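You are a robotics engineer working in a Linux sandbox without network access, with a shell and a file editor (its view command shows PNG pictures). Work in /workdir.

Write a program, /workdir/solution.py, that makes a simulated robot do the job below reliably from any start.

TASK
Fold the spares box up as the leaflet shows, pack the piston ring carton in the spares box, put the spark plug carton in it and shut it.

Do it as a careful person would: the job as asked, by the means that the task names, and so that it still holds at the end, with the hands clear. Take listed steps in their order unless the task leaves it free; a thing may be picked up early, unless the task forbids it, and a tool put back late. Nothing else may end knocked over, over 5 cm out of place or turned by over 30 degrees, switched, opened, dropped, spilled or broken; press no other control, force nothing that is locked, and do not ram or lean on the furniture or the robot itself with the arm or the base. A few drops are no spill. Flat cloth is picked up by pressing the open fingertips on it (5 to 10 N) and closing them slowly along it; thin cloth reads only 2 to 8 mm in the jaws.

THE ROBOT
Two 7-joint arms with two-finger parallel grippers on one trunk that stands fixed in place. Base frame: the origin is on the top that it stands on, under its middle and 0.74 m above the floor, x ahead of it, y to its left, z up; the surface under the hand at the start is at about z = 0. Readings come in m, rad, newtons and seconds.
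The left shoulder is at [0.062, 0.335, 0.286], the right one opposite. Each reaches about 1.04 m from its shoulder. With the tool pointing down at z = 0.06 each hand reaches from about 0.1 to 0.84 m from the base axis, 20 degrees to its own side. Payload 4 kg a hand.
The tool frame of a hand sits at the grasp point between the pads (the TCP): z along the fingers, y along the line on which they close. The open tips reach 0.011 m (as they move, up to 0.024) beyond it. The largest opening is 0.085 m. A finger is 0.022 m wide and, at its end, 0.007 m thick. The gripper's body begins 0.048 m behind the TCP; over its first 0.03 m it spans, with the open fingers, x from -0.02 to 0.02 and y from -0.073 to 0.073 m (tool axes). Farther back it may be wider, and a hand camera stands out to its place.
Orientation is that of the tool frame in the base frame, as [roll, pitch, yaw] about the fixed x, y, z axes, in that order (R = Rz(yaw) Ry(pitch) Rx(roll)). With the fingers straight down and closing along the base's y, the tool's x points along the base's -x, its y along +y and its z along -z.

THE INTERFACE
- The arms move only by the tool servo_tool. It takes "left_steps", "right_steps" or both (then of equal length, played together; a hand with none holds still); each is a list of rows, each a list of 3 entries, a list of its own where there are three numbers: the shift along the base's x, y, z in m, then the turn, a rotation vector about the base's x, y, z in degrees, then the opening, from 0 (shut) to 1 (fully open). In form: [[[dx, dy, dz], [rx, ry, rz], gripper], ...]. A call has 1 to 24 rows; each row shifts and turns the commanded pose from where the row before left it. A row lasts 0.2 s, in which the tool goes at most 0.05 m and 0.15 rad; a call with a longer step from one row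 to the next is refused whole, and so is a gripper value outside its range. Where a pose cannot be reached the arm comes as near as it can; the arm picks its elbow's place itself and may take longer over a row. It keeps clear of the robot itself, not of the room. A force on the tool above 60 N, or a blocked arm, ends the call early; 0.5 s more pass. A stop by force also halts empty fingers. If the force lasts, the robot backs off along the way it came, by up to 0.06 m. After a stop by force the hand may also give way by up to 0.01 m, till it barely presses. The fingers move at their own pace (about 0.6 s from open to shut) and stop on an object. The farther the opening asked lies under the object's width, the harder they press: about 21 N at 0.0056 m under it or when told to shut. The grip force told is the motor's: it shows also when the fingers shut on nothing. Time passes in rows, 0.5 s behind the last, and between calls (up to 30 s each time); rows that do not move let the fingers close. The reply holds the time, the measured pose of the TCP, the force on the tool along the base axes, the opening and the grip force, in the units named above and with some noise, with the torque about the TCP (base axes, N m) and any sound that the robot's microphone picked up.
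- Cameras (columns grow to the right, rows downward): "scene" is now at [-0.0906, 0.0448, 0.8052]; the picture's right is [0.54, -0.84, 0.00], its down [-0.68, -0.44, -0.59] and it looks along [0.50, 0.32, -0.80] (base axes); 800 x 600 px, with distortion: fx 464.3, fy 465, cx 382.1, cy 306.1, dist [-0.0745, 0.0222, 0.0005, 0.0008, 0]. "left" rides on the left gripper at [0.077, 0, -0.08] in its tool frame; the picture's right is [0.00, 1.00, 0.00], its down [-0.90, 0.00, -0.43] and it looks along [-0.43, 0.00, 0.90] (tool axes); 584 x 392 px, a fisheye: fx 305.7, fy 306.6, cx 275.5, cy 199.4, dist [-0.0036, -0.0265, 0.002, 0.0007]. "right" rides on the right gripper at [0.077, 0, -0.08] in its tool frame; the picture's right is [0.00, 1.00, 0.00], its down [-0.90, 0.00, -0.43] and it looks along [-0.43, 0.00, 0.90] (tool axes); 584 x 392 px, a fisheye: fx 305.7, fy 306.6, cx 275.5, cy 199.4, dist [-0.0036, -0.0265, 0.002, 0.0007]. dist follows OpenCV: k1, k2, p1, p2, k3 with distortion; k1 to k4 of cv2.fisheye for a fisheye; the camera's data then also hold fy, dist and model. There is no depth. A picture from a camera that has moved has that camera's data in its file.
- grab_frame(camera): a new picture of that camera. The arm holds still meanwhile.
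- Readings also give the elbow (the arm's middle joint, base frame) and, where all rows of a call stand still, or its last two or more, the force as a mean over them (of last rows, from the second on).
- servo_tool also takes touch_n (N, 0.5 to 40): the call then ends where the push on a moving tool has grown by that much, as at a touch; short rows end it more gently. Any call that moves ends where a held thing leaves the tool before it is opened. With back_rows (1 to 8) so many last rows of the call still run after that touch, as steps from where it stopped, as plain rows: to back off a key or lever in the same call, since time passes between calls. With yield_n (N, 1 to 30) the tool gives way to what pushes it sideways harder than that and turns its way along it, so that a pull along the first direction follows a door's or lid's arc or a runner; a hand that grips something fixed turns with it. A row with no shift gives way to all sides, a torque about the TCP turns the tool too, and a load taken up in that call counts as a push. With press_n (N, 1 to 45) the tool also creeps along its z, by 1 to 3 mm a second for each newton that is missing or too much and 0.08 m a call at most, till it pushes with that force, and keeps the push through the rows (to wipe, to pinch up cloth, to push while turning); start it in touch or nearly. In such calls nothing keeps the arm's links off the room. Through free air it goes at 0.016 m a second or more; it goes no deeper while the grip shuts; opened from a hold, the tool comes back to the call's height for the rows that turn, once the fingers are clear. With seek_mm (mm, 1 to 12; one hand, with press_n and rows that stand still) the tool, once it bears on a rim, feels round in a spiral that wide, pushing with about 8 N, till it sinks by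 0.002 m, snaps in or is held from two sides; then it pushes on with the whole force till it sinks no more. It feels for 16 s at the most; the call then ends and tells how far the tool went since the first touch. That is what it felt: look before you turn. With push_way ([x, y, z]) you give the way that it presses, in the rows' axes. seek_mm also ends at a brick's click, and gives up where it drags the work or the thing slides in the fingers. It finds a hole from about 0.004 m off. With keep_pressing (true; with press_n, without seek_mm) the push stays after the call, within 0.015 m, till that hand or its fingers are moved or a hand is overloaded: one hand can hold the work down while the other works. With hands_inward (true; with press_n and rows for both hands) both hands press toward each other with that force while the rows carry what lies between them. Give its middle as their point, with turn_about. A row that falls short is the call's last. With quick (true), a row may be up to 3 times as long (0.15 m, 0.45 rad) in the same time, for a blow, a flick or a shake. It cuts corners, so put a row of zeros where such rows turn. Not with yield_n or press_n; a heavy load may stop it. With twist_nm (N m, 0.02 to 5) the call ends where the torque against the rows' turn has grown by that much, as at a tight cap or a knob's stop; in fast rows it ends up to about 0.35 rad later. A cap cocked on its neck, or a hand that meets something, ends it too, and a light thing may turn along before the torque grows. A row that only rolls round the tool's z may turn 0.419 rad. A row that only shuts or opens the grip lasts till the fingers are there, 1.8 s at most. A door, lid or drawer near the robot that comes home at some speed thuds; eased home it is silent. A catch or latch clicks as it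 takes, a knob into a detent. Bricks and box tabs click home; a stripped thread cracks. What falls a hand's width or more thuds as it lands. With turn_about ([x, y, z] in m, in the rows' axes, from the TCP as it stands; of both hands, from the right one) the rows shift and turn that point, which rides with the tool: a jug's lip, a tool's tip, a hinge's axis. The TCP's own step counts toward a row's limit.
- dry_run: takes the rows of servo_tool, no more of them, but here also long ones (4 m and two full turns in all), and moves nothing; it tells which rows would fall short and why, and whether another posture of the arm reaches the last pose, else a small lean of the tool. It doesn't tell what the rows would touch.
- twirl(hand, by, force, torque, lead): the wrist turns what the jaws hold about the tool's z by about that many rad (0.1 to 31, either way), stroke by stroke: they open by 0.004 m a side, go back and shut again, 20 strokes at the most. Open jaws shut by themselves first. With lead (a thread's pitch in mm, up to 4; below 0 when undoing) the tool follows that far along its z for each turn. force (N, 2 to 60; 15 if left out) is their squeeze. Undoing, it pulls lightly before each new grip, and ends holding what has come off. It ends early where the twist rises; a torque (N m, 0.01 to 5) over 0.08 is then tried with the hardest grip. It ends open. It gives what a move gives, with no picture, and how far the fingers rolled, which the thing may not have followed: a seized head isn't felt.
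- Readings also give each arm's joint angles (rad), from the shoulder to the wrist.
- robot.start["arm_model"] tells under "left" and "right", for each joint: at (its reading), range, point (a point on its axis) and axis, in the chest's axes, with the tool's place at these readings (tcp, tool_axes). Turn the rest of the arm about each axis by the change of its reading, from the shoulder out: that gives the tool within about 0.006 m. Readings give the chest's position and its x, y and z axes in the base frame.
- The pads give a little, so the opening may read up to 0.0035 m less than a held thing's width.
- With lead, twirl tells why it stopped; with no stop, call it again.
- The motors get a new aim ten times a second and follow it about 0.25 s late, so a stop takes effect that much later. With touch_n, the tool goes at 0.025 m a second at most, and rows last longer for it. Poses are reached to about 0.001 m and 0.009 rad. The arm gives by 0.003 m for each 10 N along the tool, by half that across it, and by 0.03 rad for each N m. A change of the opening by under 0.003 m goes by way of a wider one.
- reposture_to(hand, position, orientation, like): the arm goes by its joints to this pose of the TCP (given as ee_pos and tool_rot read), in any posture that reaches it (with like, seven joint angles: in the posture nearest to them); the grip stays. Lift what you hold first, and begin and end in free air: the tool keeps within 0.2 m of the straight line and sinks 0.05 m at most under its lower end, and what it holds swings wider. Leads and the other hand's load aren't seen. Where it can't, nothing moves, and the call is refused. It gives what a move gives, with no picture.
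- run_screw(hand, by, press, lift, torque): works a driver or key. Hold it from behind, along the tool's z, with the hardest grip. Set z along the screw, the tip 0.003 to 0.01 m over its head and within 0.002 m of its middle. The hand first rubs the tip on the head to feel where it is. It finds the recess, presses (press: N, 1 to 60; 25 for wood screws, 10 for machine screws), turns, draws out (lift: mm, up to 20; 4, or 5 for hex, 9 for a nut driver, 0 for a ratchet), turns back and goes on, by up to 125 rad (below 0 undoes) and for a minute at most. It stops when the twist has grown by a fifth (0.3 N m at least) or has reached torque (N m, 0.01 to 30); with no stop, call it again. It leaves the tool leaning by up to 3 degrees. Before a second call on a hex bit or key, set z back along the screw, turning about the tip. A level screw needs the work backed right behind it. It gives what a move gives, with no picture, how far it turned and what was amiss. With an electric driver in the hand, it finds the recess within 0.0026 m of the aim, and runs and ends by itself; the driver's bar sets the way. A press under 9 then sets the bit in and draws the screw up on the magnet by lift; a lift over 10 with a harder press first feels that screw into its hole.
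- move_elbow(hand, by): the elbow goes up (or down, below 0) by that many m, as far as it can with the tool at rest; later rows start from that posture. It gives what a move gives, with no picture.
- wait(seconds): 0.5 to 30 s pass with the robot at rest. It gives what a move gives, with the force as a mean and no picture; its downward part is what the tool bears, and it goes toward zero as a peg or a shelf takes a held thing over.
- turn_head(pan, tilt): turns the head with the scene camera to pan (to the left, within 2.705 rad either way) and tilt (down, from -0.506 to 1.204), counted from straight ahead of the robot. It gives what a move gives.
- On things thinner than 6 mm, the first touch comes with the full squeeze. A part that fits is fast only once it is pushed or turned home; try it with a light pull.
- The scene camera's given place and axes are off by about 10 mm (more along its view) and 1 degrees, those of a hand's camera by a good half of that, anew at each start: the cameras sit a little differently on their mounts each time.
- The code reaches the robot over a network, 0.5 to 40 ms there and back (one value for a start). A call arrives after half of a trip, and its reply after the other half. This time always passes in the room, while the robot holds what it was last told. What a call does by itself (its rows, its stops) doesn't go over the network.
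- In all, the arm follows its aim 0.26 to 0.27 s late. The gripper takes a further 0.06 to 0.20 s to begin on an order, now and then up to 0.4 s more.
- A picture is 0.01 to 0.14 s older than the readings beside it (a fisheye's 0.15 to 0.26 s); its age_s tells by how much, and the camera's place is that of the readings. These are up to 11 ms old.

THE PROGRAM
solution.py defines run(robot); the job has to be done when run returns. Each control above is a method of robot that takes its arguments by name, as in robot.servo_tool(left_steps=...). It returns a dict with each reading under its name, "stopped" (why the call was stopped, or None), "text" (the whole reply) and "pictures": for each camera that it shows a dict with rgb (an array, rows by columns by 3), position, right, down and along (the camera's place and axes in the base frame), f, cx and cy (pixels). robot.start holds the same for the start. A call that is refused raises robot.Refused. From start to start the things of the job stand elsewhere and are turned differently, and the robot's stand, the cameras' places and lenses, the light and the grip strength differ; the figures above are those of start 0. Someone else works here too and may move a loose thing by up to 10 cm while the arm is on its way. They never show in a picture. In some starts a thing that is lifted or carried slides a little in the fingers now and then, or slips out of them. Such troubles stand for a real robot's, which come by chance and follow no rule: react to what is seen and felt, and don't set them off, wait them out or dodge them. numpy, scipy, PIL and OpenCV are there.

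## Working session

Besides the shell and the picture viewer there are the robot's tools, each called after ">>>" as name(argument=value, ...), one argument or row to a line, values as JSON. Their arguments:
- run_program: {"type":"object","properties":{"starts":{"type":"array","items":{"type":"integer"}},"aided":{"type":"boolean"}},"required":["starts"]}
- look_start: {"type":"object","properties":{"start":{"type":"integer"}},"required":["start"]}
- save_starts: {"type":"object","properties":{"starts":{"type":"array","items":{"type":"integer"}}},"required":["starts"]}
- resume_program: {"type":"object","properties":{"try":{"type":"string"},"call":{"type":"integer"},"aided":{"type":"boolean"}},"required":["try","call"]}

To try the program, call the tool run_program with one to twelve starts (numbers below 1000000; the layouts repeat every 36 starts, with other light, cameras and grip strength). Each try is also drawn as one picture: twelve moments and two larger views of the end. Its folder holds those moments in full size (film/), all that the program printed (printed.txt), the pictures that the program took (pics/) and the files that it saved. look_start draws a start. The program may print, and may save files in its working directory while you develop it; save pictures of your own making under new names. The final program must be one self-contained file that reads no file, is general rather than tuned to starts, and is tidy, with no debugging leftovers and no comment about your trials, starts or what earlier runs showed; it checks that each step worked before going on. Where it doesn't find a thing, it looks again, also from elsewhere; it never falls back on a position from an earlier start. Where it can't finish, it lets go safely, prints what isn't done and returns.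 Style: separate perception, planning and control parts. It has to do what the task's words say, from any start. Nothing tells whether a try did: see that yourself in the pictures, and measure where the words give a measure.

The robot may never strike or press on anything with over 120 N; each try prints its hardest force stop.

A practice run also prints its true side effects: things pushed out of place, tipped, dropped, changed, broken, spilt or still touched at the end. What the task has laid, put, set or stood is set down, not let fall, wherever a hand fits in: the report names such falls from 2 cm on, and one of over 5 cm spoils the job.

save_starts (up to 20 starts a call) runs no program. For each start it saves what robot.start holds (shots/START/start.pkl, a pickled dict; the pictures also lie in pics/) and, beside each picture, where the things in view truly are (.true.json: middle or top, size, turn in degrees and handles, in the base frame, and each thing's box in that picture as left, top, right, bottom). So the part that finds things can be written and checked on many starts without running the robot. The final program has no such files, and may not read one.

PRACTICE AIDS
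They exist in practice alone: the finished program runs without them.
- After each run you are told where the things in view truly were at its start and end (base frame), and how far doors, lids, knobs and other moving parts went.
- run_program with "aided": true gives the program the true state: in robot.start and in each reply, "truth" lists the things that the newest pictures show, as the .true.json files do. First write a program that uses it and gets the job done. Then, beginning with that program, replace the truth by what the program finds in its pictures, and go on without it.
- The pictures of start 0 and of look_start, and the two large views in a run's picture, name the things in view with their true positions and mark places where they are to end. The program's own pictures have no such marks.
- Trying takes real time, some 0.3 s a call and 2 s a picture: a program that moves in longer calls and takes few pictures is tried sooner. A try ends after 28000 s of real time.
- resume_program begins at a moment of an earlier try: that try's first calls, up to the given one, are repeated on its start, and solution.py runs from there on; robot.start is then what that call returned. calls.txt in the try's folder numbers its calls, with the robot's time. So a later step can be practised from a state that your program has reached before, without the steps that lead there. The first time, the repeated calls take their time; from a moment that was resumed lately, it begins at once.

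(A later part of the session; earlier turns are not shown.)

View /workdir/v/m.png

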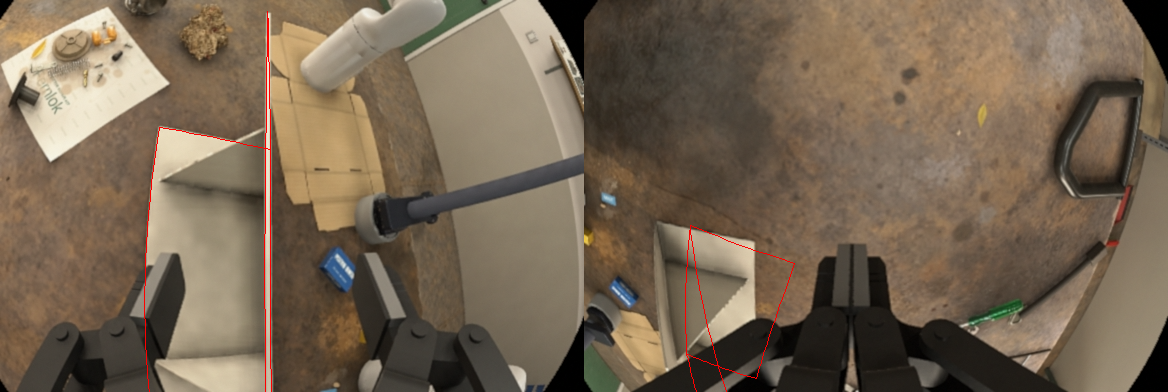

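```bash
cd /workdir && grep -n "def clutter_in" -A60 src/c_perc.py && cat t21.py && wc -l src/*
```

```text
192:def clutter_in(views, middle):
193-    """A function that tells how much fine detail the table shows within an outline near `middle`."""
194-    cell, reach, maps = 0.002, 0.36, []
195-    for view in views:
196-        rgb, known = view.plan(middle, reach, cell, 0)
197-        shades = np.log(rgb + 30)
198-        detail = np.abs(cv2.GaussianBlur(shades, (0, 0), 1) - cv2.GaussianBlur(shades, (0, 0), 4)).max(axis=2)
199-        maps.append(np.where(known, detail, 1))
200-    detail = np.min(maps, axis=0)
201-
202-    def clutter(outline):
203-        mask = np.zeros(detail.shape, np.uint8)
204-        cv2.fillConvexPoly(mask, np.round(((outline - middle)[:, :2] + reach) / cell).astype(np.int32), 1)
205-        return float(np.percentile(detail[mask > 0], 99.5))
206-
207-    return clutter
208-
209-
210-# ----------------------------------------------------------------------------- fitting the box
211-
212-class Outline:
213-    """The edges of a box that a view ought to show.
214-
215-    Most show as a fall from the card's colour to the table's, or to the dark of a cut face.  On
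216-    raised panels the cuts across the flutes show as a rippled band instead, and a face that lies
217-    in the shade shows as a rise in brightness.
218-    """
219-
220-    def __init__(self, view, box):
221-        self.view = view
222-        R, t = self._placements(box)
223-        turns, shifts = R[EDGES.panel], t[EDGES.panel]
224-        faces, outward = turns[:, :, 2], np.einsum("nij,nj->ni", turns, EDGES.outward)
225-        rays = np.einsum("nij,nj->ni", turns, EDGES.spot) + shifts - view.eye
226-        pixel = np.linalg.norm(rays, axis=1) / view.picture["f"]
227-        cut_width = EDGES.cut * -dot(unit(rays), outward) * CARD / pixel
228-        rippled = (cut_width > 1.8) & (np.abs(EDGES.outward[:, 1]) > 0.8) & (np.abs(faces[:, 2]) < 0.7)
229-        to_face = -np.sign(dot(faces, rays)) * ~rippled
230-        spots = EDGES.spot + CARD / 2 * np.where(EDGES.cut[:, None], to_face[:, None] * UP, EDGES.outward)
231-        points = np.einsum("nij,nj->ni", turns, spots) + shifts
232-
233-        rays, along = points - view.eye, np.cross(faces, outward)
234-        across = unit(np.cross(rays, along))
235-        across *= (np.sign(dot(across, outward)) * pixel)[:, None]
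236-        inside, owner = self._first_hits(R, t, rays - 2.5 * across)
237-        outside, _ = self._first_hits(R, t, rays + 3 * across)
238-        slack = 0.003 / np.linalg.norm(rays, axis=1)
239-        falls = np.isfinite(inside) & (np.isinf(outside) | (cut_width > 1.3) & (outside > 1 + slack))
240-        keep = (np.where(rippled, outside > 1 - slack, falls) & ((owner == EDGES.panel) | (inside > 1 - slack))
241-                & view.shows(points + 3 * across) & view.shows(points - 3 * across))
242-
243-        self.panel, self.spots, self.rippled, points = EDGES.panel[keep], spots[keep], rippled[keep], points[keep]
244-        self.raised = points[:, 2] > 0.012
245-        self.pixels = view.pixels(points)
246-        self.stride = view.pixels(points + 0.0012 * along[keep]) - self.pixels
247-        self.normals = unit(self.stride[:, ::-1] * (1, -1))
248-        self.normals *= np.sign(dot(self.normals, view.pixels(points + across[keep]) - self.pixels))[:, None]
249-
250-    @staticmethod
251-    def _placements(box):
252-        return map(np.array, zip(*box.placements().values()))
from vt import *
import m5,json
f=Frame((.061,-.174),89); W=route(f,TURNING_PLACE,LID_END); S=[]
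for k in range(12):
    t=time.time(); path,f=best_nudge(f,W); R=path[0].R
    print(k,np.round(path[2].p[:2],2).tolist(),len(path)-6,'lean %.0f to %.0f cam %.0f'%(np.degrees(np.arccos(-R[2,2])),azimuth_of(-R[:,2]),azimuth_of(R[:,0])),np.round(f.origin[:2],3).tolist(),round(f.yaw),'%.1fs'%(time.time()-t))
    pts=[p.p+p.R[:,2]*.024 for p in path[2:-2]]; S+=[(np.vstack([pts,pts[::-1]]),'red'),(Box(f).outline(),'cyan')]
    if f.near(TURNING_PLACE,.04,8): break
b=Box(Frame((.061,-.174),89)); C={CARTONS[0]:Frame((.118,.08),126),CARTONS[1]:Frame((.044,.241),-25)}
print([c.name for c in cartons_in_the_way(b,C)])
def V(f): d=pickle.load(open(f,'rb')); return View(d['pic'],np.zeros(6),d['spheres'])
vs=[V('runs/060_start4/v010_left.pkl'),V('runs/060_start4/v007_left.pkl')]
t=time.time(); p=parking_place(CARTONS[0],b,C,clutter_in(vs,PARKING)); print(p.origin,p.yaw,time.time()-t); S.append((carton_outline(CARTONS[0],p),'blue'))
for c in CARTONS:
    g=roomy_place(c,Box(LID_PLACE),{c:C[c]}); print(c.name,grip_leeway(c,C[c]),np.round(g.origin,3).tolist(),grip_leeway(c,g)); S.append((carton_outline(c,g),'yellow'))
    if g is not C[c]:
        path=finger_path([vec(*s.origin[:2],.012) for s in(C[c],g)],azimuth_of(g.origin-C[c].origin),azimuth_of(carton_grip(c,C[c],0,0).R[:,0])); R=path and path[0].R
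        print(path and 'lean %.0f to %.0f cam %.0f'%(np.degrees(np.arccos(-R[2,2])),azimuth_of(-R[:,2]),azimuth_of(R[:,0])))
t=time.time(); s=leaflet_stand(b,clutter_in(vs,TRAY_PLACE.world((0,.48,0)))); print(s.origin,s.yaw,time.time()-t); S.append((Leaflet(s).outline(),'magenta'))
S+=[(r,'lime') for r in working_room(b)[5:]]
m5.render(['runs/060_start4/v010_left.pkl','runs/060_start4/v007_left.pkl','runs/060_start4/v011_scene.pkl'],S).save('v/m.png')
  123 src/a_head.py
  125 src/b_model.py
  366 src/c_perc.py
  243 src/d_control.py
  281 src/e_plan.py
  475 src/f_skills.py
  154 src/f_watch.py
  162 src/g_job.py
 1929 total
```

```bash
cd /workdir && cat src/e_plan.py
```

```text
# ============================================================================= planning

# The box is folded where both arms reach every edge of it with an upright hand; for the lid it is
# drawn further along, away from the left shoulder.
TRAY_PLACE = Frame(rot_z(-45) @ (0.105, 0.525, 0), -45)
LID_PLACE = TRAY_PLACE.moved(0.095)
PARKING = TRAY_PLACE.world((0.29, 0, 0))
# A blank that lies between the robot's posts is first nudged out to where it has room to turn.
TURNING_PLACE = Frame((0.52, 0.15), 30)
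OPEN_TABLE = 0.24                               # the x from which a hand is clear of those posts
EASY_REACH = 0.70                               # from shoulder to wrist
EASY_RISE = 80                                  # of the upper arm; a steeper one swings round
HIGH_WAY = 0.32                                 # clear of all that stands on the table
FRONT_LINE = -0.018                             # v at which the right hand works on the front wall
FINGER_ROOM = 0.008                             # between a carton and each open pad

TRIES = 4                                       # at any one step

RIGHT_READY = tip_pose(TRAY_PLACE, (0.345, -0.13, 0.15), attitude(45, -90, 15))
RIGHT_AWAY = tip_pose(TRAY_PLACE, (0.515, -0.42, 0.32), attitude(45))

# A lookout gives u and v of the point looked at, the hand's distance and the side of its camera.
BLANK_LOOKOUTS = ((-0.05, 0, 0.24, 150), (-0.05, 0, 0.24, 90), (0.06, 0, 0.2, 0))
TABLE_LOOKOUTS = ((0.165, 0, 0.24, 0), (0.315, 0, 0.24, 0), (0.42, 0, 0.24, 45), (0.2, 0.1, 0.24, 90),
                  (0, 0.05, 0.24, 90), (-0.15, 0.05, 0.24, 90))

NEAR_LOOKOUTS = ((-0.1, -0.35, 0.24, 90), (0.1, -0.5, 0.24, 90))
BEYOND_LOOKOUTS = ((0.05, 0.42, 0.3, 0), (-0.05, 0.42, 0.3, 170))

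Fold = namedtuple("Fold", "panel crease outward length overfold seconds sink")

# Card keeps a little over half of a fold, and more when the fold is held: hence the overfolds.
FAR_SIDE = Fold("far side", (0, SIDE), 90, WALL, 147, 8, 0.004)
NEAR_SIDE = Fold("near side", (0, -SIDE), -90, WALL, 147, 8, 0.004)
FAR_WING = Fold("far wing", (-0.2, LID_SIDE), 90, WING, 155, 8, 0)
NEAR_WING = Fold("near wing", (-0.2, -LID_SIDE), -90, WING, 157, 8, 0)
# The flap is creased less, so that it springs against the front wall and keeps the lid shut.
LID_FLAP = Fold("flap", (-0.2557, 0), 180, FLAP, 108, 1, 0)
HALF_ROLLED = {"front wall": 50, "wall top": 54, "inner wall": 52}      # sprung back, with the tabs out
LID_AJAR = {"back wall": 88, "lid": 78, "flap": 85}
# Straight stretches of the flat blank's rim, on its far half: u, v and the outward direction.
PUSH_SPOTS = (*((u, 0.1365, 90) for u in (0.09, 0.045, 0, -0.045, -0.09)), (-0.2, 0.1255, 90),
              (-0.24, 0.104, 158), (LID_END, 0.045, 180), (LID_END, 0.015, 180))


def clearance_over(shapes, least=0.05, most=HIGH_WAY, margin=0.018):
    """How high the fingertips have to pass over any of these shapes, as a function of the place."""
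    rim = np.vstack([shape.rim_points() for shape in shapes])

    def clearance(place):
        beyond = np.maximum(np.linalg.norm(rim[:, :2] - place[:2], axis=1) - 0.07, 0)
        return np.clip((rim[:, 2] + margin - beyond).max(), least, most)

    return clearance


def viewpoint(frame, u, v, distance, side):
    """The left hand's pose at a lookout, leaning no more than the arm's ease asks."""
    target, camera = frame.world((u, v, 0)), frame.yaw + side
    if target[0] < OPEN_TABLE and abs(target[1]) < 0.42:        # stay before the posts and look back
        target[0], camera = OPEN_TABLE, (side - 90) / 2
    toward = azimuth_of(SHOULDERS[LEFT] - target)
    attitudes = [attitude(camera, toward, lean) for lean in sorted(range(-36, 41, 2), key=abs)]
    poses = [Pose(target - R[:, 2] * distance, R, 0.0) for R in attitudes]
    return min(poses, key=lambda pose: max(0, wrist_distance(LEFT, pose) + 0.02 - EASY_REACH)
               + max(0, upper_arm_rise(LEFT, pose) - EASY_RISE) / 100)


def box_lookouts(boxes, panels):
    """From where to look at these panels: the best place first, then others."""
    u = -0.14 if {"lid", "far wing", "near wing", "flap"} & set(panels) else 0
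    distance = max(0.21, *(box.height() + 0.06 for box in boxes))
    return ((u, -0.02, distance, 90), (u - 0.04, 0, distance + 0.03, 45),
            (u + 0.04, 0.03, distance + 0.03, 120), (u, 0, distance + 0.03, 0))


def holding_attitude(frame, spot, left_elbow):
    """For the right hand: lean away from the far edge, within reach and clear of the left arm."""
    upper_arm = np.linspace(SHOULDERS[LEFT], left_elbow, 20)

    def strain(R):
        pose = tip_pose(frame, (*spot, 0.02), R)
        room = np.linalg.norm(upper_arm - wrist_of(pose), axis=1).min()
        return max(0, wrist_distance(RIGHT, pose) - EASY_REACH) + max(0, 0.18 - room)

    return min((attitude(90, toward, lean) for lean in range(21, 42, 2) for toward in (-80, -95, -65, -50, -40, -30)
                if lean * np.sin(np.radians(-toward)) > 20), key=strain)


def front_point(wall, bend, along=INNER_WALL):
    """A point of the inner wall, with the front wall raised by `wall` and the inner wall bent on."""
    way = heading(0)
    return (vec(FRONT, FRONT_LINE, CARD / 2) + WALL * slope(way, wall)
            + WALL_TOP * slope(way, wall + bend / 2) + along * slope(way, wall + bend))


def lid_point(wall, lid, along, outside=CARD / 2):
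    """A point of the lid's middle line, with the back wall and the lid folded by these angles."""
    way = heading(180)
    return (vec(BACK, 0, CARD / 2) + WALL * slope(way, wall) + along * slope(way, wall + lid)
            + outside * slope(way, wall + lid - 90))


def lies_awkwardly(box):
    return not box.frame.near(TRAY_PLACE, 0.42, 75)


def working_room(box):
    """The outlines on the table that the blank and the fingers round it will sweep over."""
    fingers = [(0.222, FRONT_LINE + v, 0) for v in (-0.015, 0.015)] + [*product((-0.13, 0.13), (-0.16, 0.16), [0])]
    stops = [box.frame, TURNING_PLACE, TRAY_PLACE] if lies_awkwardly(box) else [box.frame, TRAY_PLACE]
    passed = [box.changed(place).outline() for start, end in zip(stops, stops[1:])
              for place in route(start, end, LID_END, 5)]
    passed.append(np.vstack([Box(TRAY_PLACE).outline(), TRAY_PLACE.world(fingers)[:, :2]]))
    return [hull(np.vstack(pair)) for pair in zip(passed, passed[1:])]


def gap_to(room, outline):
    return min(gap_between(outline, part) for part in room)


def finger_path(points, way, camera):
    """Poses that take the left fingertip along `points`, leaning roughly the `way` it pushes.

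    Two more at either end bring it in from over the open table.  None if the hand has no room.
    """
    above = [points[0] + UP * 0.07, points[-1] + UP * 0.07]
    outside = [vec(max(x, OPEN_TABLE), y, z) for x, y, z in above]
    for lean, aside, turn in product((12, 25, 40), (0, 30, -30, 60, -60), (0, 180, 90, -90)):
        R = attitude(camera + turn, way + aside, lean)
        path = [touch_pose(Frame((0, 0), 0), point, R, -UP)
                for point in (outside[0], above[0], *points, above[1], outside[1])]
        if R[2, 0] > -0.35 and all(leeway(pose) > 0.008 and abs(twist_of(LEFT, pose)) < 145 for pose in path):
            return path
    return None


def pushed(frame, spot, way, count):
    """The places that the flat blank passes, as a finger pushes it along `way` at `spot`."""
    middle, spread = -0.06, 0.14                # of the friction under it
    arm = spot - (middle, 0, 0)
    curvature = np.cross(arm, way)[2] / spread ** 2
    step = 0.012 / norm(way + curvature * np.cross(UP, arm))
    places = [frame]
    for _ in range(count):
        places.append(places[-1].moved(middle).moved(*step * way[:2], np.degrees(step * curvature)).moved(-middle))
    return places


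def best_nudge(frame, way_out):
    """The push at an edge that brings the flat blank furthest along `way_out`: its path and its outcome."""
    def corners(place):
        return footprint(place.moved(-0.06), 0.46, 0.2)

    def shortfall(nudge):
        off = np.linalg.norm(wanted - corners(nudge[-1][-1]), axis=2).mean(axis=1)
        return (1.3 * off - progress).min()

    wanted = np.array([corners(place) for place in way_out])
    progress = np.linalg.norm(wanted - wanted[0], axis=2).mean(axis=1)
    nudges = [(vec(u, side * v, 0), heading(side * outward)) for u, v, outward in PUSH_SPOTS for side in (1, -1)]
    nudges = [(spot, outward, pushed(frame, spot, rot_z(slant) @ -outward, count))
              for (spot, outward), slant, count in product(nudges, (0, 18, -18), (3, 6, 9))]
    for spot, outward, places in sorted(nudges, key=shortfall):
        way = frame.yaw + azimuth_of(-outward)
        path = finger_path([frame.world(spot + 0.025 * outward)] + [place.world(spot) for place in places], way, way)
        if path:
            return path, places[-1]
    raise Unfinished("the blank lies where no hand can get at it")


def leaflet_grip(place, opening=0.0, clear=0.0):
    """The left jaws on the board's upper edge; the hand leans along that edge to spare its wrist."""
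    square = attitude(-90, 0, Leaflet.LEAN)
    R = square @ rot_y(40)
    return tip_pose(place, Leaflet.TOP + 0.024 * square[:, 2] - clear * R[:, 2], R)._replace(opening=opening)


def leaflet_stand(box, clutter):
    """A bare place beyond the working room, where the leaflet can stand for the while."""
    room = working_room(box)
    places = [TRAY_PLACE.moved(*spot) for spot in product(
        np.arange(-0.06, 0.11, 0.02), np.arange(0.42, 0.55, 0.02), range(135, 166, 5))]
    return min((place for place in places if gap_to(room, Leaflet(place).outline()) > 0.1
                and leeway(leaflet_grip(place)) > 0.03), key=lambda place: clutter(Leaflet(place).outline()))


def way_to_clear(box, leaflet):
    """How far along its v the box has to go, to leave room for the leaflet."""
    return next(distance for distance in np.arange(0, 1, 0.01)
                if gap_between(box.changed(box.frame.moved(0, distance)).outline(), leaflet.outline()) > 0.025)


def grip_outline(carton, place):
    """The room that the open fingers take on both sides of a carton."""
    return footprint(place, 0.03, carton.size[1] + 2 * (FINGER_ROOM + 0.014))


def carton_grip(carton, place, floor, opening):
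    """The left hand upright over a carton that lies on `floor`, closing across its width."""
    outward = azimuth_of(place.origin - SHOULDERS[LEFT])
    R = attitude(outward + wrap(place.yaw - outward, 180))
    tips = floor + carton.size[2] - 0.013
    return Pose(place.origin + UP * (tips + tip_reach(carton.size[1])), R, opening)


def grip_leeway(carton, place):
    return min(leeway(carton_grip(carton, place, height, FULL_OPENING)) for height in (0, 0.07))


def floor_under(place, box):
    return CARD if np.abs(box.frame.local(place.origin)).max() < SIDE else 0.0


def roomy_place(carton, box, cartons):
    """The nearest place to which a carton can slide, so that the hand gets at it and fits round it."""
    start = cartons[carton]
    hindrances = [(polygon, 0.006) for polygon in box.walls()]
    hindrances += [(carton_outline(other, place), -0.006) for other, place in cartons.items() if other != carton]

    def room(place):
        return min([0.25 * grip_leeway(carton, place)]
                   + [gap_between(grip_outline(carton, place), outline) - wanted for outline, wanted in hindrances])

    def reachable(place):
        return all(gap_between(carton_outline(carton, place), outline)
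                   > min(0, gap_between(carton_outline(carton, start), outline)) for outline, _ in hindrances)

    if room(start) > 0:
        return start
    distances = np.linspace(0.1, 1, 10) * (0.05 + 1.4 * max(0, -grip_leeway(carton, start)))
    places = [place for way in range(0, 360, 30) for place in takewhile(
        reachable, (start.moved(*distance * heading(way)[:2]) for distance in distances))]
    return max(places, key=lambda place: min(room(place), 0.006) - 0.1 * norm(place.origin - start.origin),
               default=start)


def cartons_in_the_way(box, cartons):
    room = working_room(box)
    return [carton for carton, place in cartons.items() if gap_to(room, carton_outline(carton, place)) < 0.006]


def parking_place(carton, box, cartons, clutter):
    """A bare spot beside the working room, where the left hand can leave a carton and fetch it again."""
    room = working_room(box)
    others = [(carton_outline(other, place), grip_outline(other, place))
              for other, place in cartons.items() if other != carton]

    def free(place):
        body, grip = carton_outline(carton, place), grip_outline(carton, place)
        return (gap_to(room, body) > 0.015 and TRAY_PLACE.local(body)[:, 1].max() < 0.1
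                and wrist_distance(LEFT, carton_grip(carton, place, 0, 0)) < EASY_REACH + 0.015
                and all(min(gap_between(body, other_body), gap_between(grip, other_body),
                            gap_between(body, other_grip)) > 0.012 for other_body, other_grip in others))

    def drawback(place):
        busy = max(clutter(carton_outline(carton, place, 0.005)), clutter(grip_outline(carton, place)))
        return max(busy, 0.08) + 0.3 * norm(place.origin - PARKING)

    places = [TRAY_PLACE.moved(*spot) for spot in product(
        np.arange(0.2, 0.44, 0.01), np.arange(-0.12, 0.09, 0.01), (0, 45, 90, 135))]
    places = list(filter(free, places))
    if not places:
        raise Unfinished(f"there is no room to set the {carton.name} aside")
    return min(places, key=drawback)


def is_tucked_in(box):
    """Whether the lid is so far down that its flap has to be behind the front wall."""
    return box.angles["back wall"] + box.angles["lid"] > 157


def is_shut(box):
    return box.angles["back wall"] > 78 and box.angles["back wall"] + box.angles["lid"] > 175


def lies_inside(carton, place, box):
    """In the box, and clear of where the wings and the flap come down."""
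    u, v, _ = box.frame.local(carton_outline(carton, place)).T
    return u.min() > BACK and u.max() < 0.054 and np.abs(v).max() < 0.077
```

```bash
cd /workdir && cat src/a_head.py src/b_model.py src/d_control.py
```

```text
"""Fold the spares box up from its flat blank, pack the two cartons in it and shut it.

Lengths are in metres, angles in degrees.  The box has a frame of its own: u points from the lid
to the front wall, v to the left of u, z up.  The "far" parts lie at +v, the "near" ones at -v.
"""
import re
from collections import namedtuple
from contextlib import suppress
from functools import partial
from itertools import product, takewhile

import cv2
import numpy as np
from scipy.spatial.transform import Rotation

# ============================================================================= geometry

UP = np.array([0.0, 0.0, 1.0])
LEFT, RIGHT = "left", "right"


class Setback(Exception):
    """A step did not go as planned; it may be tried again after a new look."""


class Unfinished(Exception):
    """The job cannot be brought to its end."""


def vec(*values):
    return np.array(values, float)


def norm(v):
    return float(np.linalg.norm(v))


def unit(vectors):
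    return vectors / (np.linalg.norm(vectors, axis=-1, keepdims=True) + 1e-12)


def dot(a, b):
    return (a * b).sum(axis=-1)


def turned(axis, angle):
    return cv2.Rodrigues(np.radians(angle) * np.asarray(axis, float))[0]


def rot_x(angle):
    return turned((1, 0, 0), angle)


def rot_y(angle):
    return turned((0, 1, 0), angle)


def rot_z(angle):
    return turned(UP, angle)


def heading(azimuth):
    return vec(np.cos(np.radians(azimuth)), np.sin(np.radians(azimuth)), 0)


def azimuth_of(v):
    return float(np.degrees(np.arctan2(v[1], v[0])))


def wrap(angle, period=360):
    return (angle + period / 2) % period - period / 2


def slope(way, angle):
    """The level direction `way`, raised by `angle`."""
    return way * np.cos(np.radians(angle)) + UP * np.sin(np.radians(angle))


class Frame:
    """A place and heading on the table."""

    def __init__(self, xy, yaw):
        self.origin = vec(xy[0], xy[1], 0)
        self.yaw = float(yaw)
        self.R = rot_z(yaw)

    def world(self, points):
        return self.origin + np.asarray(points, float) @ self.R.T

    def local(self, points):
        return (np.asarray(points, float) - self.origin) @ self.R

    def moved(self, du=0.0, dv=0.0, turn=0.0):
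        return Frame(self.world((du, dv, 0)), self.yaw + turn)

    def near(self, other, distance, angle):
        return norm(self.origin - other.origin) < distance and abs(wrap(self.yaw - other.yaw)) < angle


def route(start, end, pivot=0.0, count=21):
    """Places from `start` to `end`, along which the point at u = `pivot` goes straight."""
    a, b = start.moved(pivot), end.moved(pivot)
    return [Frame(a.origin + k * (b.origin - a.origin), a.yaw + k * wrap(b.yaw - a.yaw)).moved(-pivot)
            for k in np.linspace(0, 1, count)]


def hull(points):
    return cv2.convexHull(np.float32(points)[:, :2].copy())[:, 0].astype(float)


def footprint(place, length, width):
    return place.world([(a * length / 2, b * width / 2, 0) for a, b in ((1, 1), (-1, 1), (-1, -1), (1, -1))])


def gap_between(a, b):
    """The room between two convex outlines on the table; below zero where they overlap."""
    a, b = np.asarray(a)[:, :2], np.asarray(b)[:, :2]
    edges = np.vstack([np.roll(a, 1, axis=0) - a, np.roll(b, 1, axis=0) - b])
    normals = unit(edges[:, ::-1] * (1, -1))
    on_a, on_b = a @ normals.T, b @ normals.T
    return float(np.maximum(on_a.min(0) - on_b.max(0), on_b.min(0) - on_a.max(0)).max())


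# ============================================================================= the things of the job

CARD = 0.003                                    # thickness; the creases lie half-way up
FRONT, BACK, SIDE = 0.0715, -0.0716, 0.0865     # where the walls' creases lie
WALL, WALL_TOP, INNER_WALL, LID, FLAP, WING = 0.051, 0.0069, 0.0493, 0.1332, 0.0433, 0.0435
LID_SIDE, LID_END = 0.082, -0.299
RIM = 0.054                                     # height of the folded walls

Panel = namedtuple("Panel", "parent crease outward outline")
Carton = namedtuple("Carton", "name size tint berth")


def draw_blank():
    """The die-cut blank: each panel with its parent, a point of its crease and its outline."""
    def panel(parent, crease, outward, outline):
        corners = np.array(outline, float) / 1000
        if cv2.contourArea(corners.astype(np.float32), oriented=True) < 0:
            corners = corners[::-1]
        return Panel(parent, vec(*crease, CARD / 2), heading(outward), corners)

    def both_sides(half):
        return half + [(u, -v) for u, v in reversed(half)]

    panels = {
        "base": panel(None, (0, 0), 0, both_sides([(-71.6, 86.5), (71.5, 86.5)])),
        "front wall": panel("base", (FRONT, 0), 0, both_sides([(71.5, 88), (122.5, 88)])),
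        "wall top": panel("front wall", (0.1225, 0), 0, both_sides([(122.5, 82), (129.4, 82)])),
        "inner wall": panel("wall top", (0.1294, 0), 0, both_sides(
            [(129.4, 82), (178.7, 82), (178.7, 63), (181.5, 63), (181.5, 30), (178.7, 30)])),
        "back wall": panel("base", (BACK, 0), 180, both_sides([(-71.6, 86.8), (-122.5, 86.8)])),
        "lid": panel("back wall", (-0.1225, 0), 180, both_sides([(-122.5, 82), (-255.7, 82)])),
        "flap": panel("lid", (-0.2557, 0), 180, both_sides([(-255.7, 77.5), (-299, 66)])),
    }
    for side, s in (("far", 1), ("near", -1)):
        panels[f"{side} side"] = panel(
            "base", (0, s * SIDE), s * 90,
            [(-68.3, s * 86.5), (68.3, s * 86.5), (68.3, s * 137.5), (-68.3, s * 137.5)])
        for end, f in (("front", 1), ("back", -1)):
            ear = [(68.3, 89.8), (127.6 + f, 89.8), (127.6 + f, 124.4), (109.4, 135.5), (68.3, 135.5)]
            panels[f"{side} {end} ear"] = panel(
                f"{side} side", (f * 0.0683, 0), 90 - 90 * f, [(f * u, s * v) for u, v in ear])
        wing = [(-125, 82), (-132, 94.5), (-146, 108.6), (-174, 125.5), (-231, 125.5), (-248.5, 82)]
        panels[f"{side} wing"] = panel("lid", (0, s * LID_SIDE), s * 90, [(u, s * v) for u, v in wing])
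    return panels


PANELS = draw_blank()
CARTONS = (Carton("piston ring carton", (0.070, 0.050, 0.018), (-1, 0, 1), (-0.004, 0.024)),
           Carton("spark plug carton", (0.088, 0.024, 0.022), (0, 1, -1), (-0.004, -0.037)))


def leading_panels(names):
    """Those of the panels that do not hang on another one of them."""
    return [name for name in names if PANELS[name].parent not in names]


class Shape:
    """A thing made of flat polygons."""

    def rim_points(self):
        """Points all along the outlines of its polygons."""
        return np.vstack([corners + share * (np.roll(corners, 1, axis=0) - corners)
                          for corners in self.polygons() for share in (0, 0.25, 0.5, 0.75)])

    def outline(self):
        return hull(np.vstack(self.polygons()))

    def height(self):
        return float(np.vstack(self.polygons())[:, 2].max())


class Leaflet(Shape):
    """The leaflet's stand: a board that leans back over its foot, toward the u of its frame."""

    DEPTH, WIDTH, LEAN = 0.193, 0.42, 30
    TOP = vec(0.0545, 0, 0.265)                 # the middle of the board's upper edge

    def __init__(self, frame):
        self.frame = frame

    def polygons(self):
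        foot = footprint(self.frame, self.DEPTH, self.WIDTH)
        top = self.frame.world([self.TOP + (0, side * self.WIDTH / 2, 0) for side in (-1, 1)])
        return [foot, np.vstack([foot[1:3], top])]


class Box(Shape):
    """Where the box lies and how far each of its panels is folded."""

    def __init__(self, frame, angles=None):
        self.frame = frame
        self.angles = dict.fromkeys(PANELS, 0.0) if angles is None else dict(angles)

    def changed(self, frame=None, angles=()):
        return Box(frame or self.frame, {**self.angles, **dict(angles)})

    def placements(self):
        """For each panel the turn and shift that take it from the drawing into the base frame."""
        placed = {}
        for name, panel in PANELS.items():
            if panel.parent is None:
                placed[name] = self.frame.R, self.frame.origin
                continue
            R, t = placed[panel.parent]
            fold = turned(np.cross(panel.outward, UP), self.angles[name])
            placed[name] = R @ fold, t + R @ (panel.crease - fold @ panel.crease)
        return placed

    def polygons(self):
        return [np.insert(PANELS[name].outline, 2, CARD, axis=1) @ R.T + t
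                for name, (R, t) in self.placements().items()]

    def walls(self):
        """The panels that stand up from the table."""
        return [polygon for polygon in self.polygons() if polygon[:, 2].max() > 0.012]

    def can_rest(self):
        """Only its tabs keep the front wall upright, so the inner wall has to be rolled in then."""
        return self.angles["front wall"] < 70 or self.angles["wall top"] + self.angles["inner wall"] > 165


def carton_outline(carton, place, margin=0.0):
    return footprint(place, carton.size[0] + 2 * margin, carton.size[1] + 2 * margin)


# ============================================================================= control

Pose = namedtuple("Pose", "p R opening")        # of a TCP in the base frame; the opening in metres

FULL_OPENING = 0.085
FINGER_WIDTH, FINGER_END = 0.022, 0.007
TOOL_DOWN = np.diag([-1.0, 1.0, -1.0])
SHOULDERS = {LEFT: vec(0.062, 0.335, 0.286), RIGHT: vec(0.062, -0.335, 0.286)}
UPPER_ARM, FOREARM, WRIST_TO_TCP = 0.421, 0.314, 0.31
POSTS = ((-0.01, 0, 0.06, 0.85), (0.062, 0.335, 0.055, 0.36), (0.062, -0.335, 0.055, 0.36))    # x, y, radius, top


def tip_reach(opening):
    """How far the fingertips stand out beyond the TCP."""
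    return float(np.interp(opening / FULL_OPENING, (0.25, 0.5, 0.75, 0.9, 1),
                           (0.0239, 0.022, 0.018, 0.0142, 0.0108)))


def attitude(camera, toward=0, lean=0):
    """Fingers down, the camera's side at azimuth `camera`, the hand leaning toward an azimuth."""
    return rot_z(toward) @ rot_y(lean) @ rot_z(camera + 180 - toward) @ TOOL_DOWN


def tip_pose(frame, point, R, opening=0.0):
    """The middle between the fingertips at `point`; point and attitude are given in `frame`."""
    R = frame.R @ R
    return Pose(frame.world(point) - R[:, 2] * tip_reach(opening), R, opening)


def tip_corners(R, across=(-FINGER_END, FINGER_END)):
    return np.array([R @ (x, y, 0) for x in (-FINGER_WIDTH / 2, FINGER_WIDTH / 2) for y in across])


def leading(corners, way):
    """The corner, or the middle of the edge, that comes first along `way`."""
    ahead = corners @ way
    weights = np.exp((ahead - ahead.max()) / 0.0015)
    point = weights @ corners / weights.sum()
    return point + way * (ahead.max() - point @ way)


def touch_pose(frame, point, R, way):
    """Shut fingers that meet `point` with whatever corner comes first along `way`."""
    return tip_pose(frame, np.asarray(point) - leading(tip_corners(R), way), R)


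def raised(pose, clearance):
    """The pose, lifted if need be till its fingertips are as high as `clearance` asks there."""
    tip = pose.p + pose.R[:, 2] * tip_reach(pose.opening)
    return pose._replace(p=pose.p + UP * max(0, clearance(tip) - tip[2]))


def wrist_of(pose):
    return pose.p - WRIST_TO_TCP * pose.R[:, 2]


def wrist_distance(hand, pose):
    return norm(wrist_of(pose) - SHOULDERS[hand])


def twist_of(hand, pose):
    """How far the camera's side is turned from pointing away from the shoulder."""
    return wrap(azimuth_of(pose.R[:, 0]) - azimuth_of(wrist_of(pose) - SHOULDERS[hand]))


def upper_arm_rise(hand, pose):
    """The slope of the upper arm when the elbow stands as high as it can."""
    reach = wrist_of(pose) - SHOULDERS[hand]
    spread = (UPPER_ARM ** 2 + reach @ reach - FOREARM ** 2) / (2 * UPPER_ARM * norm(reach))
    return float(np.degrees(np.arcsin(reach[2] / norm(reach)) + np.arccos(min(spread, 1))))


def arm_spheres(hand, pose, elbow):
    """Spheres that cover an arm from the table to its wrist."""
    joints = [SHOULDERS[hand] * (1, 1, 0), SHOULDERS[hand], elbow, wrist_of(pose)]
    return np.insert(np.vstack([np.linspace(a, b, 8) for a, b in zip(joints, joints[1:])]), 3, 0.065, axis=1)


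def leeway(pose):
    """How far the left hand is from the ends of its reach and from the robot's own posts."""
    x, y, z, radii = hand_spheres(pose, False).T
    reach = wrist_distance(LEFT, pose)
    return min(reach - 0.255, 0.73 - reach, wrist_of(pose)[0] - 0.1, *(
        (np.hypot(np.maximum(np.hypot(x - post_x, y - post_y) - radius, 0), np.maximum(z - top, 0)) - radii).min()
        for post_x, post_y, radius, top in POSTS))


def upright_posture(hand, pose):
    """Joint angles near those that reach `pose` with the elbow over the line from shoulder to wrist."""
    reach, mirror = wrist_of(pose) - SHOULDERS[hand], -1 if hand == LEFT else 1
    outward, rise = azimuth_of(reach), upper_arm_rise(hand, pose)
    bend = np.degrees(np.arccos(min(1, (reach @ reach - UPPER_ARM ** 2 - FOREARM ** 2) / (2 * UPPER_ARM * FOREARM))))
    return np.radians([mirror * outward, 90 - rise, 0, bend, 0, 90 + rise - bend, mirror * twist_of(hand, pose)])


def blend(start, end, share):
    turn = Rotation.from_matrix(end.R @ start.R.T).as_rotvec()
    return Pose(start.p + (end.p - start.p) * share,
                Rotation.from_rotvec(turn * share).as_matrix() @ start.R,
                start.opening + (end.opening - start.opening) * share)


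class Arms:
    """Moves the hands along paths of poses and keeps what they last felt and heard."""

    def __init__(self, robot):
        self.robot = robot
        self.reading = robot.start
        self.clicks = 0
        self.aim = {hand: self.measured(hand) for hand in SHOULDERS}

    def measured(self, hand):
        return Pose(np.array(self.reading[f"{hand}_ee_pos"], float),
                    Rotation.from_euler("xyz", self.reading[f"{hand}_tool_rot"]).as_matrix(),
                    min(FULL_OPENING, max(0.0, self.reading[f"{hand}_width"])))

    def tip(self, hand):
        pose = self.measured(hand)
        return pose.p + pose.R[:, 2] * tip_reach(pose.opening)

    def force(self, hand):
        return np.array(self.reading.get(f"{hand}_mean force", self.reading[f"{hand}_force"]), float)

    def wait(self, seconds):
        self._take(self.robot.wait(seconds=seconds))

    def straighten(self, hand):
        """Stand the elbow up again; as the hand turns, it wanders toward the other arm."""
        if abs(self.reading[f"{hand}_joint angles"][2]) < 0.25:
            return
        pose = self.aim[hand]
        with suppress(self.robot.Refused):
            self._take(self.robot.reposture_to(
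                hand=hand, position=pose.p.tolist(), orientation=Rotation.from_matrix(pose.R).as_euler("xyz").tolist(),
                like=upright_posture(hand, pose).tolist()))
            self.aim[hand] = self.measured(hand)._replace(opening=pose.opening)

    def _take(self, reading):
        self.reading = reading
        for heard in re.findall(r"heard:(.*)", reading["text"]):
            self.clicks += heard.count("click")

    def _rows(self, hand, path, step):
        rows, last = [], self.aim[hand]
        for pose in path:
            turn = Rotation.from_matrix(pose.R @ last.R.T).magnitude()
            count = max(1, int(np.ceil(max(norm(pose.p - last.p) / step, turn / 0.13) - 1e-6)))
            rows += [blend(last, pose, (k + 1) / count) for k in range(count)]
            last = pose
        return rows

    def move(self, hand, path, step=0.04, rest=0, touch=None):
        """Follow `path` at `step` a row, then keep still for `rest` rows.

        With `touch` (N) the move ends at a contact, and tells whether there was one.
        """
        rows = self._rows(hand, path, step) + [path[-1]] * rest
        while rows:
            part, steps, last = rows[:24], [], self.aim[hand]
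            for pose in part:
                turn = Rotation.from_matrix(pose.R @ last.R.T).as_rotvec(degrees=True)
                steps.append([(pose.p - last.p).tolist(), turn.tolist(),
                              float(np.clip(pose.opening / FULL_OPENING, 0, 1))])
                last = pose
            options = {"touch_n": touch} if touch else {}
            self._take(self.robot.servo_tool(**{f"{hand}_steps": steps}, **options))
            text, here = self.reading["text"], self.measured(hand)
            if not self.reading["stopped"] and "short by" not in text:
                self.aim[hand], rows = last, rows[24:]
                continue
            row = re.search(r"stopped in row (\d+)", text)
            done = min(int(row.group(1)), len(part)) if row else len(part)
            self.aim[hand] = here._replace(opening=part[done - 1].opening)
            if "left the tool" in text:         # such a stop also takes the other hand's push away
                other = RIGHT if hand == LEFT else LEFT
                pushing = self.aim[other]
                self.aim[other] = self.measured(other)._replace(opening=pushing.opening)
                self.move(other, [pushing], step=0.005)
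                rows = self._rows(hand, rows[done:], step)
            elif touch and "now lies on the row" in text:
                return True
            else:
                raise Setback(f"the {hand} hand was stopped or fell short")
        return False

    def shift(self, hand, by, **options):
        return self.move(hand, [self.aim[hand]._replace(p=self.aim[hand].p + by)], **options)

    def set_opening(self, hand, opening, rest=3):
        self.move(hand, [self.aim[hand]._replace(opening=opening)], rest=rest)

    def _swing(self, hand, start, end):
        """Poses from `start` to `end` that never turn the camera's side through the shoulder."""
        def split(pose, near):
            axis = np.cross(-UP, pose.R[:, 2])
            lean = axis / (norm(axis) + 1e-12) * np.arctan2(norm(axis), -pose.R[2, 2])
            camera = azimuth_of((Rotation.from_rotvec(-lean).as_matrix() @ pose.R)[:, 0])
            free = azimuth_of(wrist_of(pose) - SHOULDERS[hand]) + near
            return lean, free + wrap(camera - free)

        twist = np.degrees(self.reading[f"{hand}_joint angles"][6])
        lean0, camera0 = split(start, -twist if hand == LEFT else twist)
        lean1, camera1 = split(end, 0)
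        count = int(max(norm(end.p - start.p) / 0.035, abs(camera1 - camera0) / 30)) + 1
        return [blend(start, end, k)._replace(
            R=Rotation.from_rotvec(lean0 + (lean1 - lean0) * k).as_matrix()
            @ attitude(camera0 + (camera1 - camera0) * k)) for k in np.linspace(0, 1, count + 1)]

    def fly(self, hand, pose, clearance):
        """Through free air: up, across with the tips above `clearance(place)`, and down to `pose`."""
        across = self._swing(hand, raised(self.aim[hand], clearance), raised(pose, clearance))
        self.move(hand, [raised(passing, clearance) for passing in across] + [pose], rest=2)
        # Each stop in free air tells something of the arm's steady offset from its aim.
        offset = self.measured(hand).p - pose.p
        self.aim[hand] = pose._replace(p=pose.p + offset * np.interp(norm(offset), (0.004, 0.008), (0.4, 0.9)))

    def lower(self, hand, pose):
        """Go down to `pose` slowly, feeling for anything that has come in the way."""
        if self.move(hand, [pose], step=0.005, rest=1, touch=6):
            raise Setback(f"something is in the {hand} hand's way")

    def withdraw(self):
        """Let go of the card and take both hands out of the work, the less loaded one first."""
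        for hand in sorted(SHOULDERS, key=lambda hand: norm(self.force(hand))):
            with suppress(Setback):
                if self.measured(hand).opening > self.aim[hand].opening + 0.001:
                    self.set_opening(hand, self.measured(hand).opening + 0.015)
                along = self.aim[hand].R[:, 2]
                self.shift(hand, along * min(0, self.tip(hand)[2] - 0.19) / -along[2], step=0.015)

    def press(self, hand, newtons):
        """From just above the flat card, bear straight down on it."""
        lowest = self.tip(hand)[2] + tip_corners(self.aim[hand].R)[:, 2].min()
        self.shift(hand, UP * (CARD - newtons / 4500 - lowest), step=0.005, rest=2)
        for _ in range(5):
            missing = UP * newtons - self.force(hand)
            if abs(missing[2]) < 3.5 and norm(missing[:2]) < 3.5:
                return
            self.shift(hand, -missing / (3000, 3000, 2200), step=0.005, rest=2)
        if self.force(hand)[2] < 0.6 * newtons:
            raise Setback("the box could not be held down")
```

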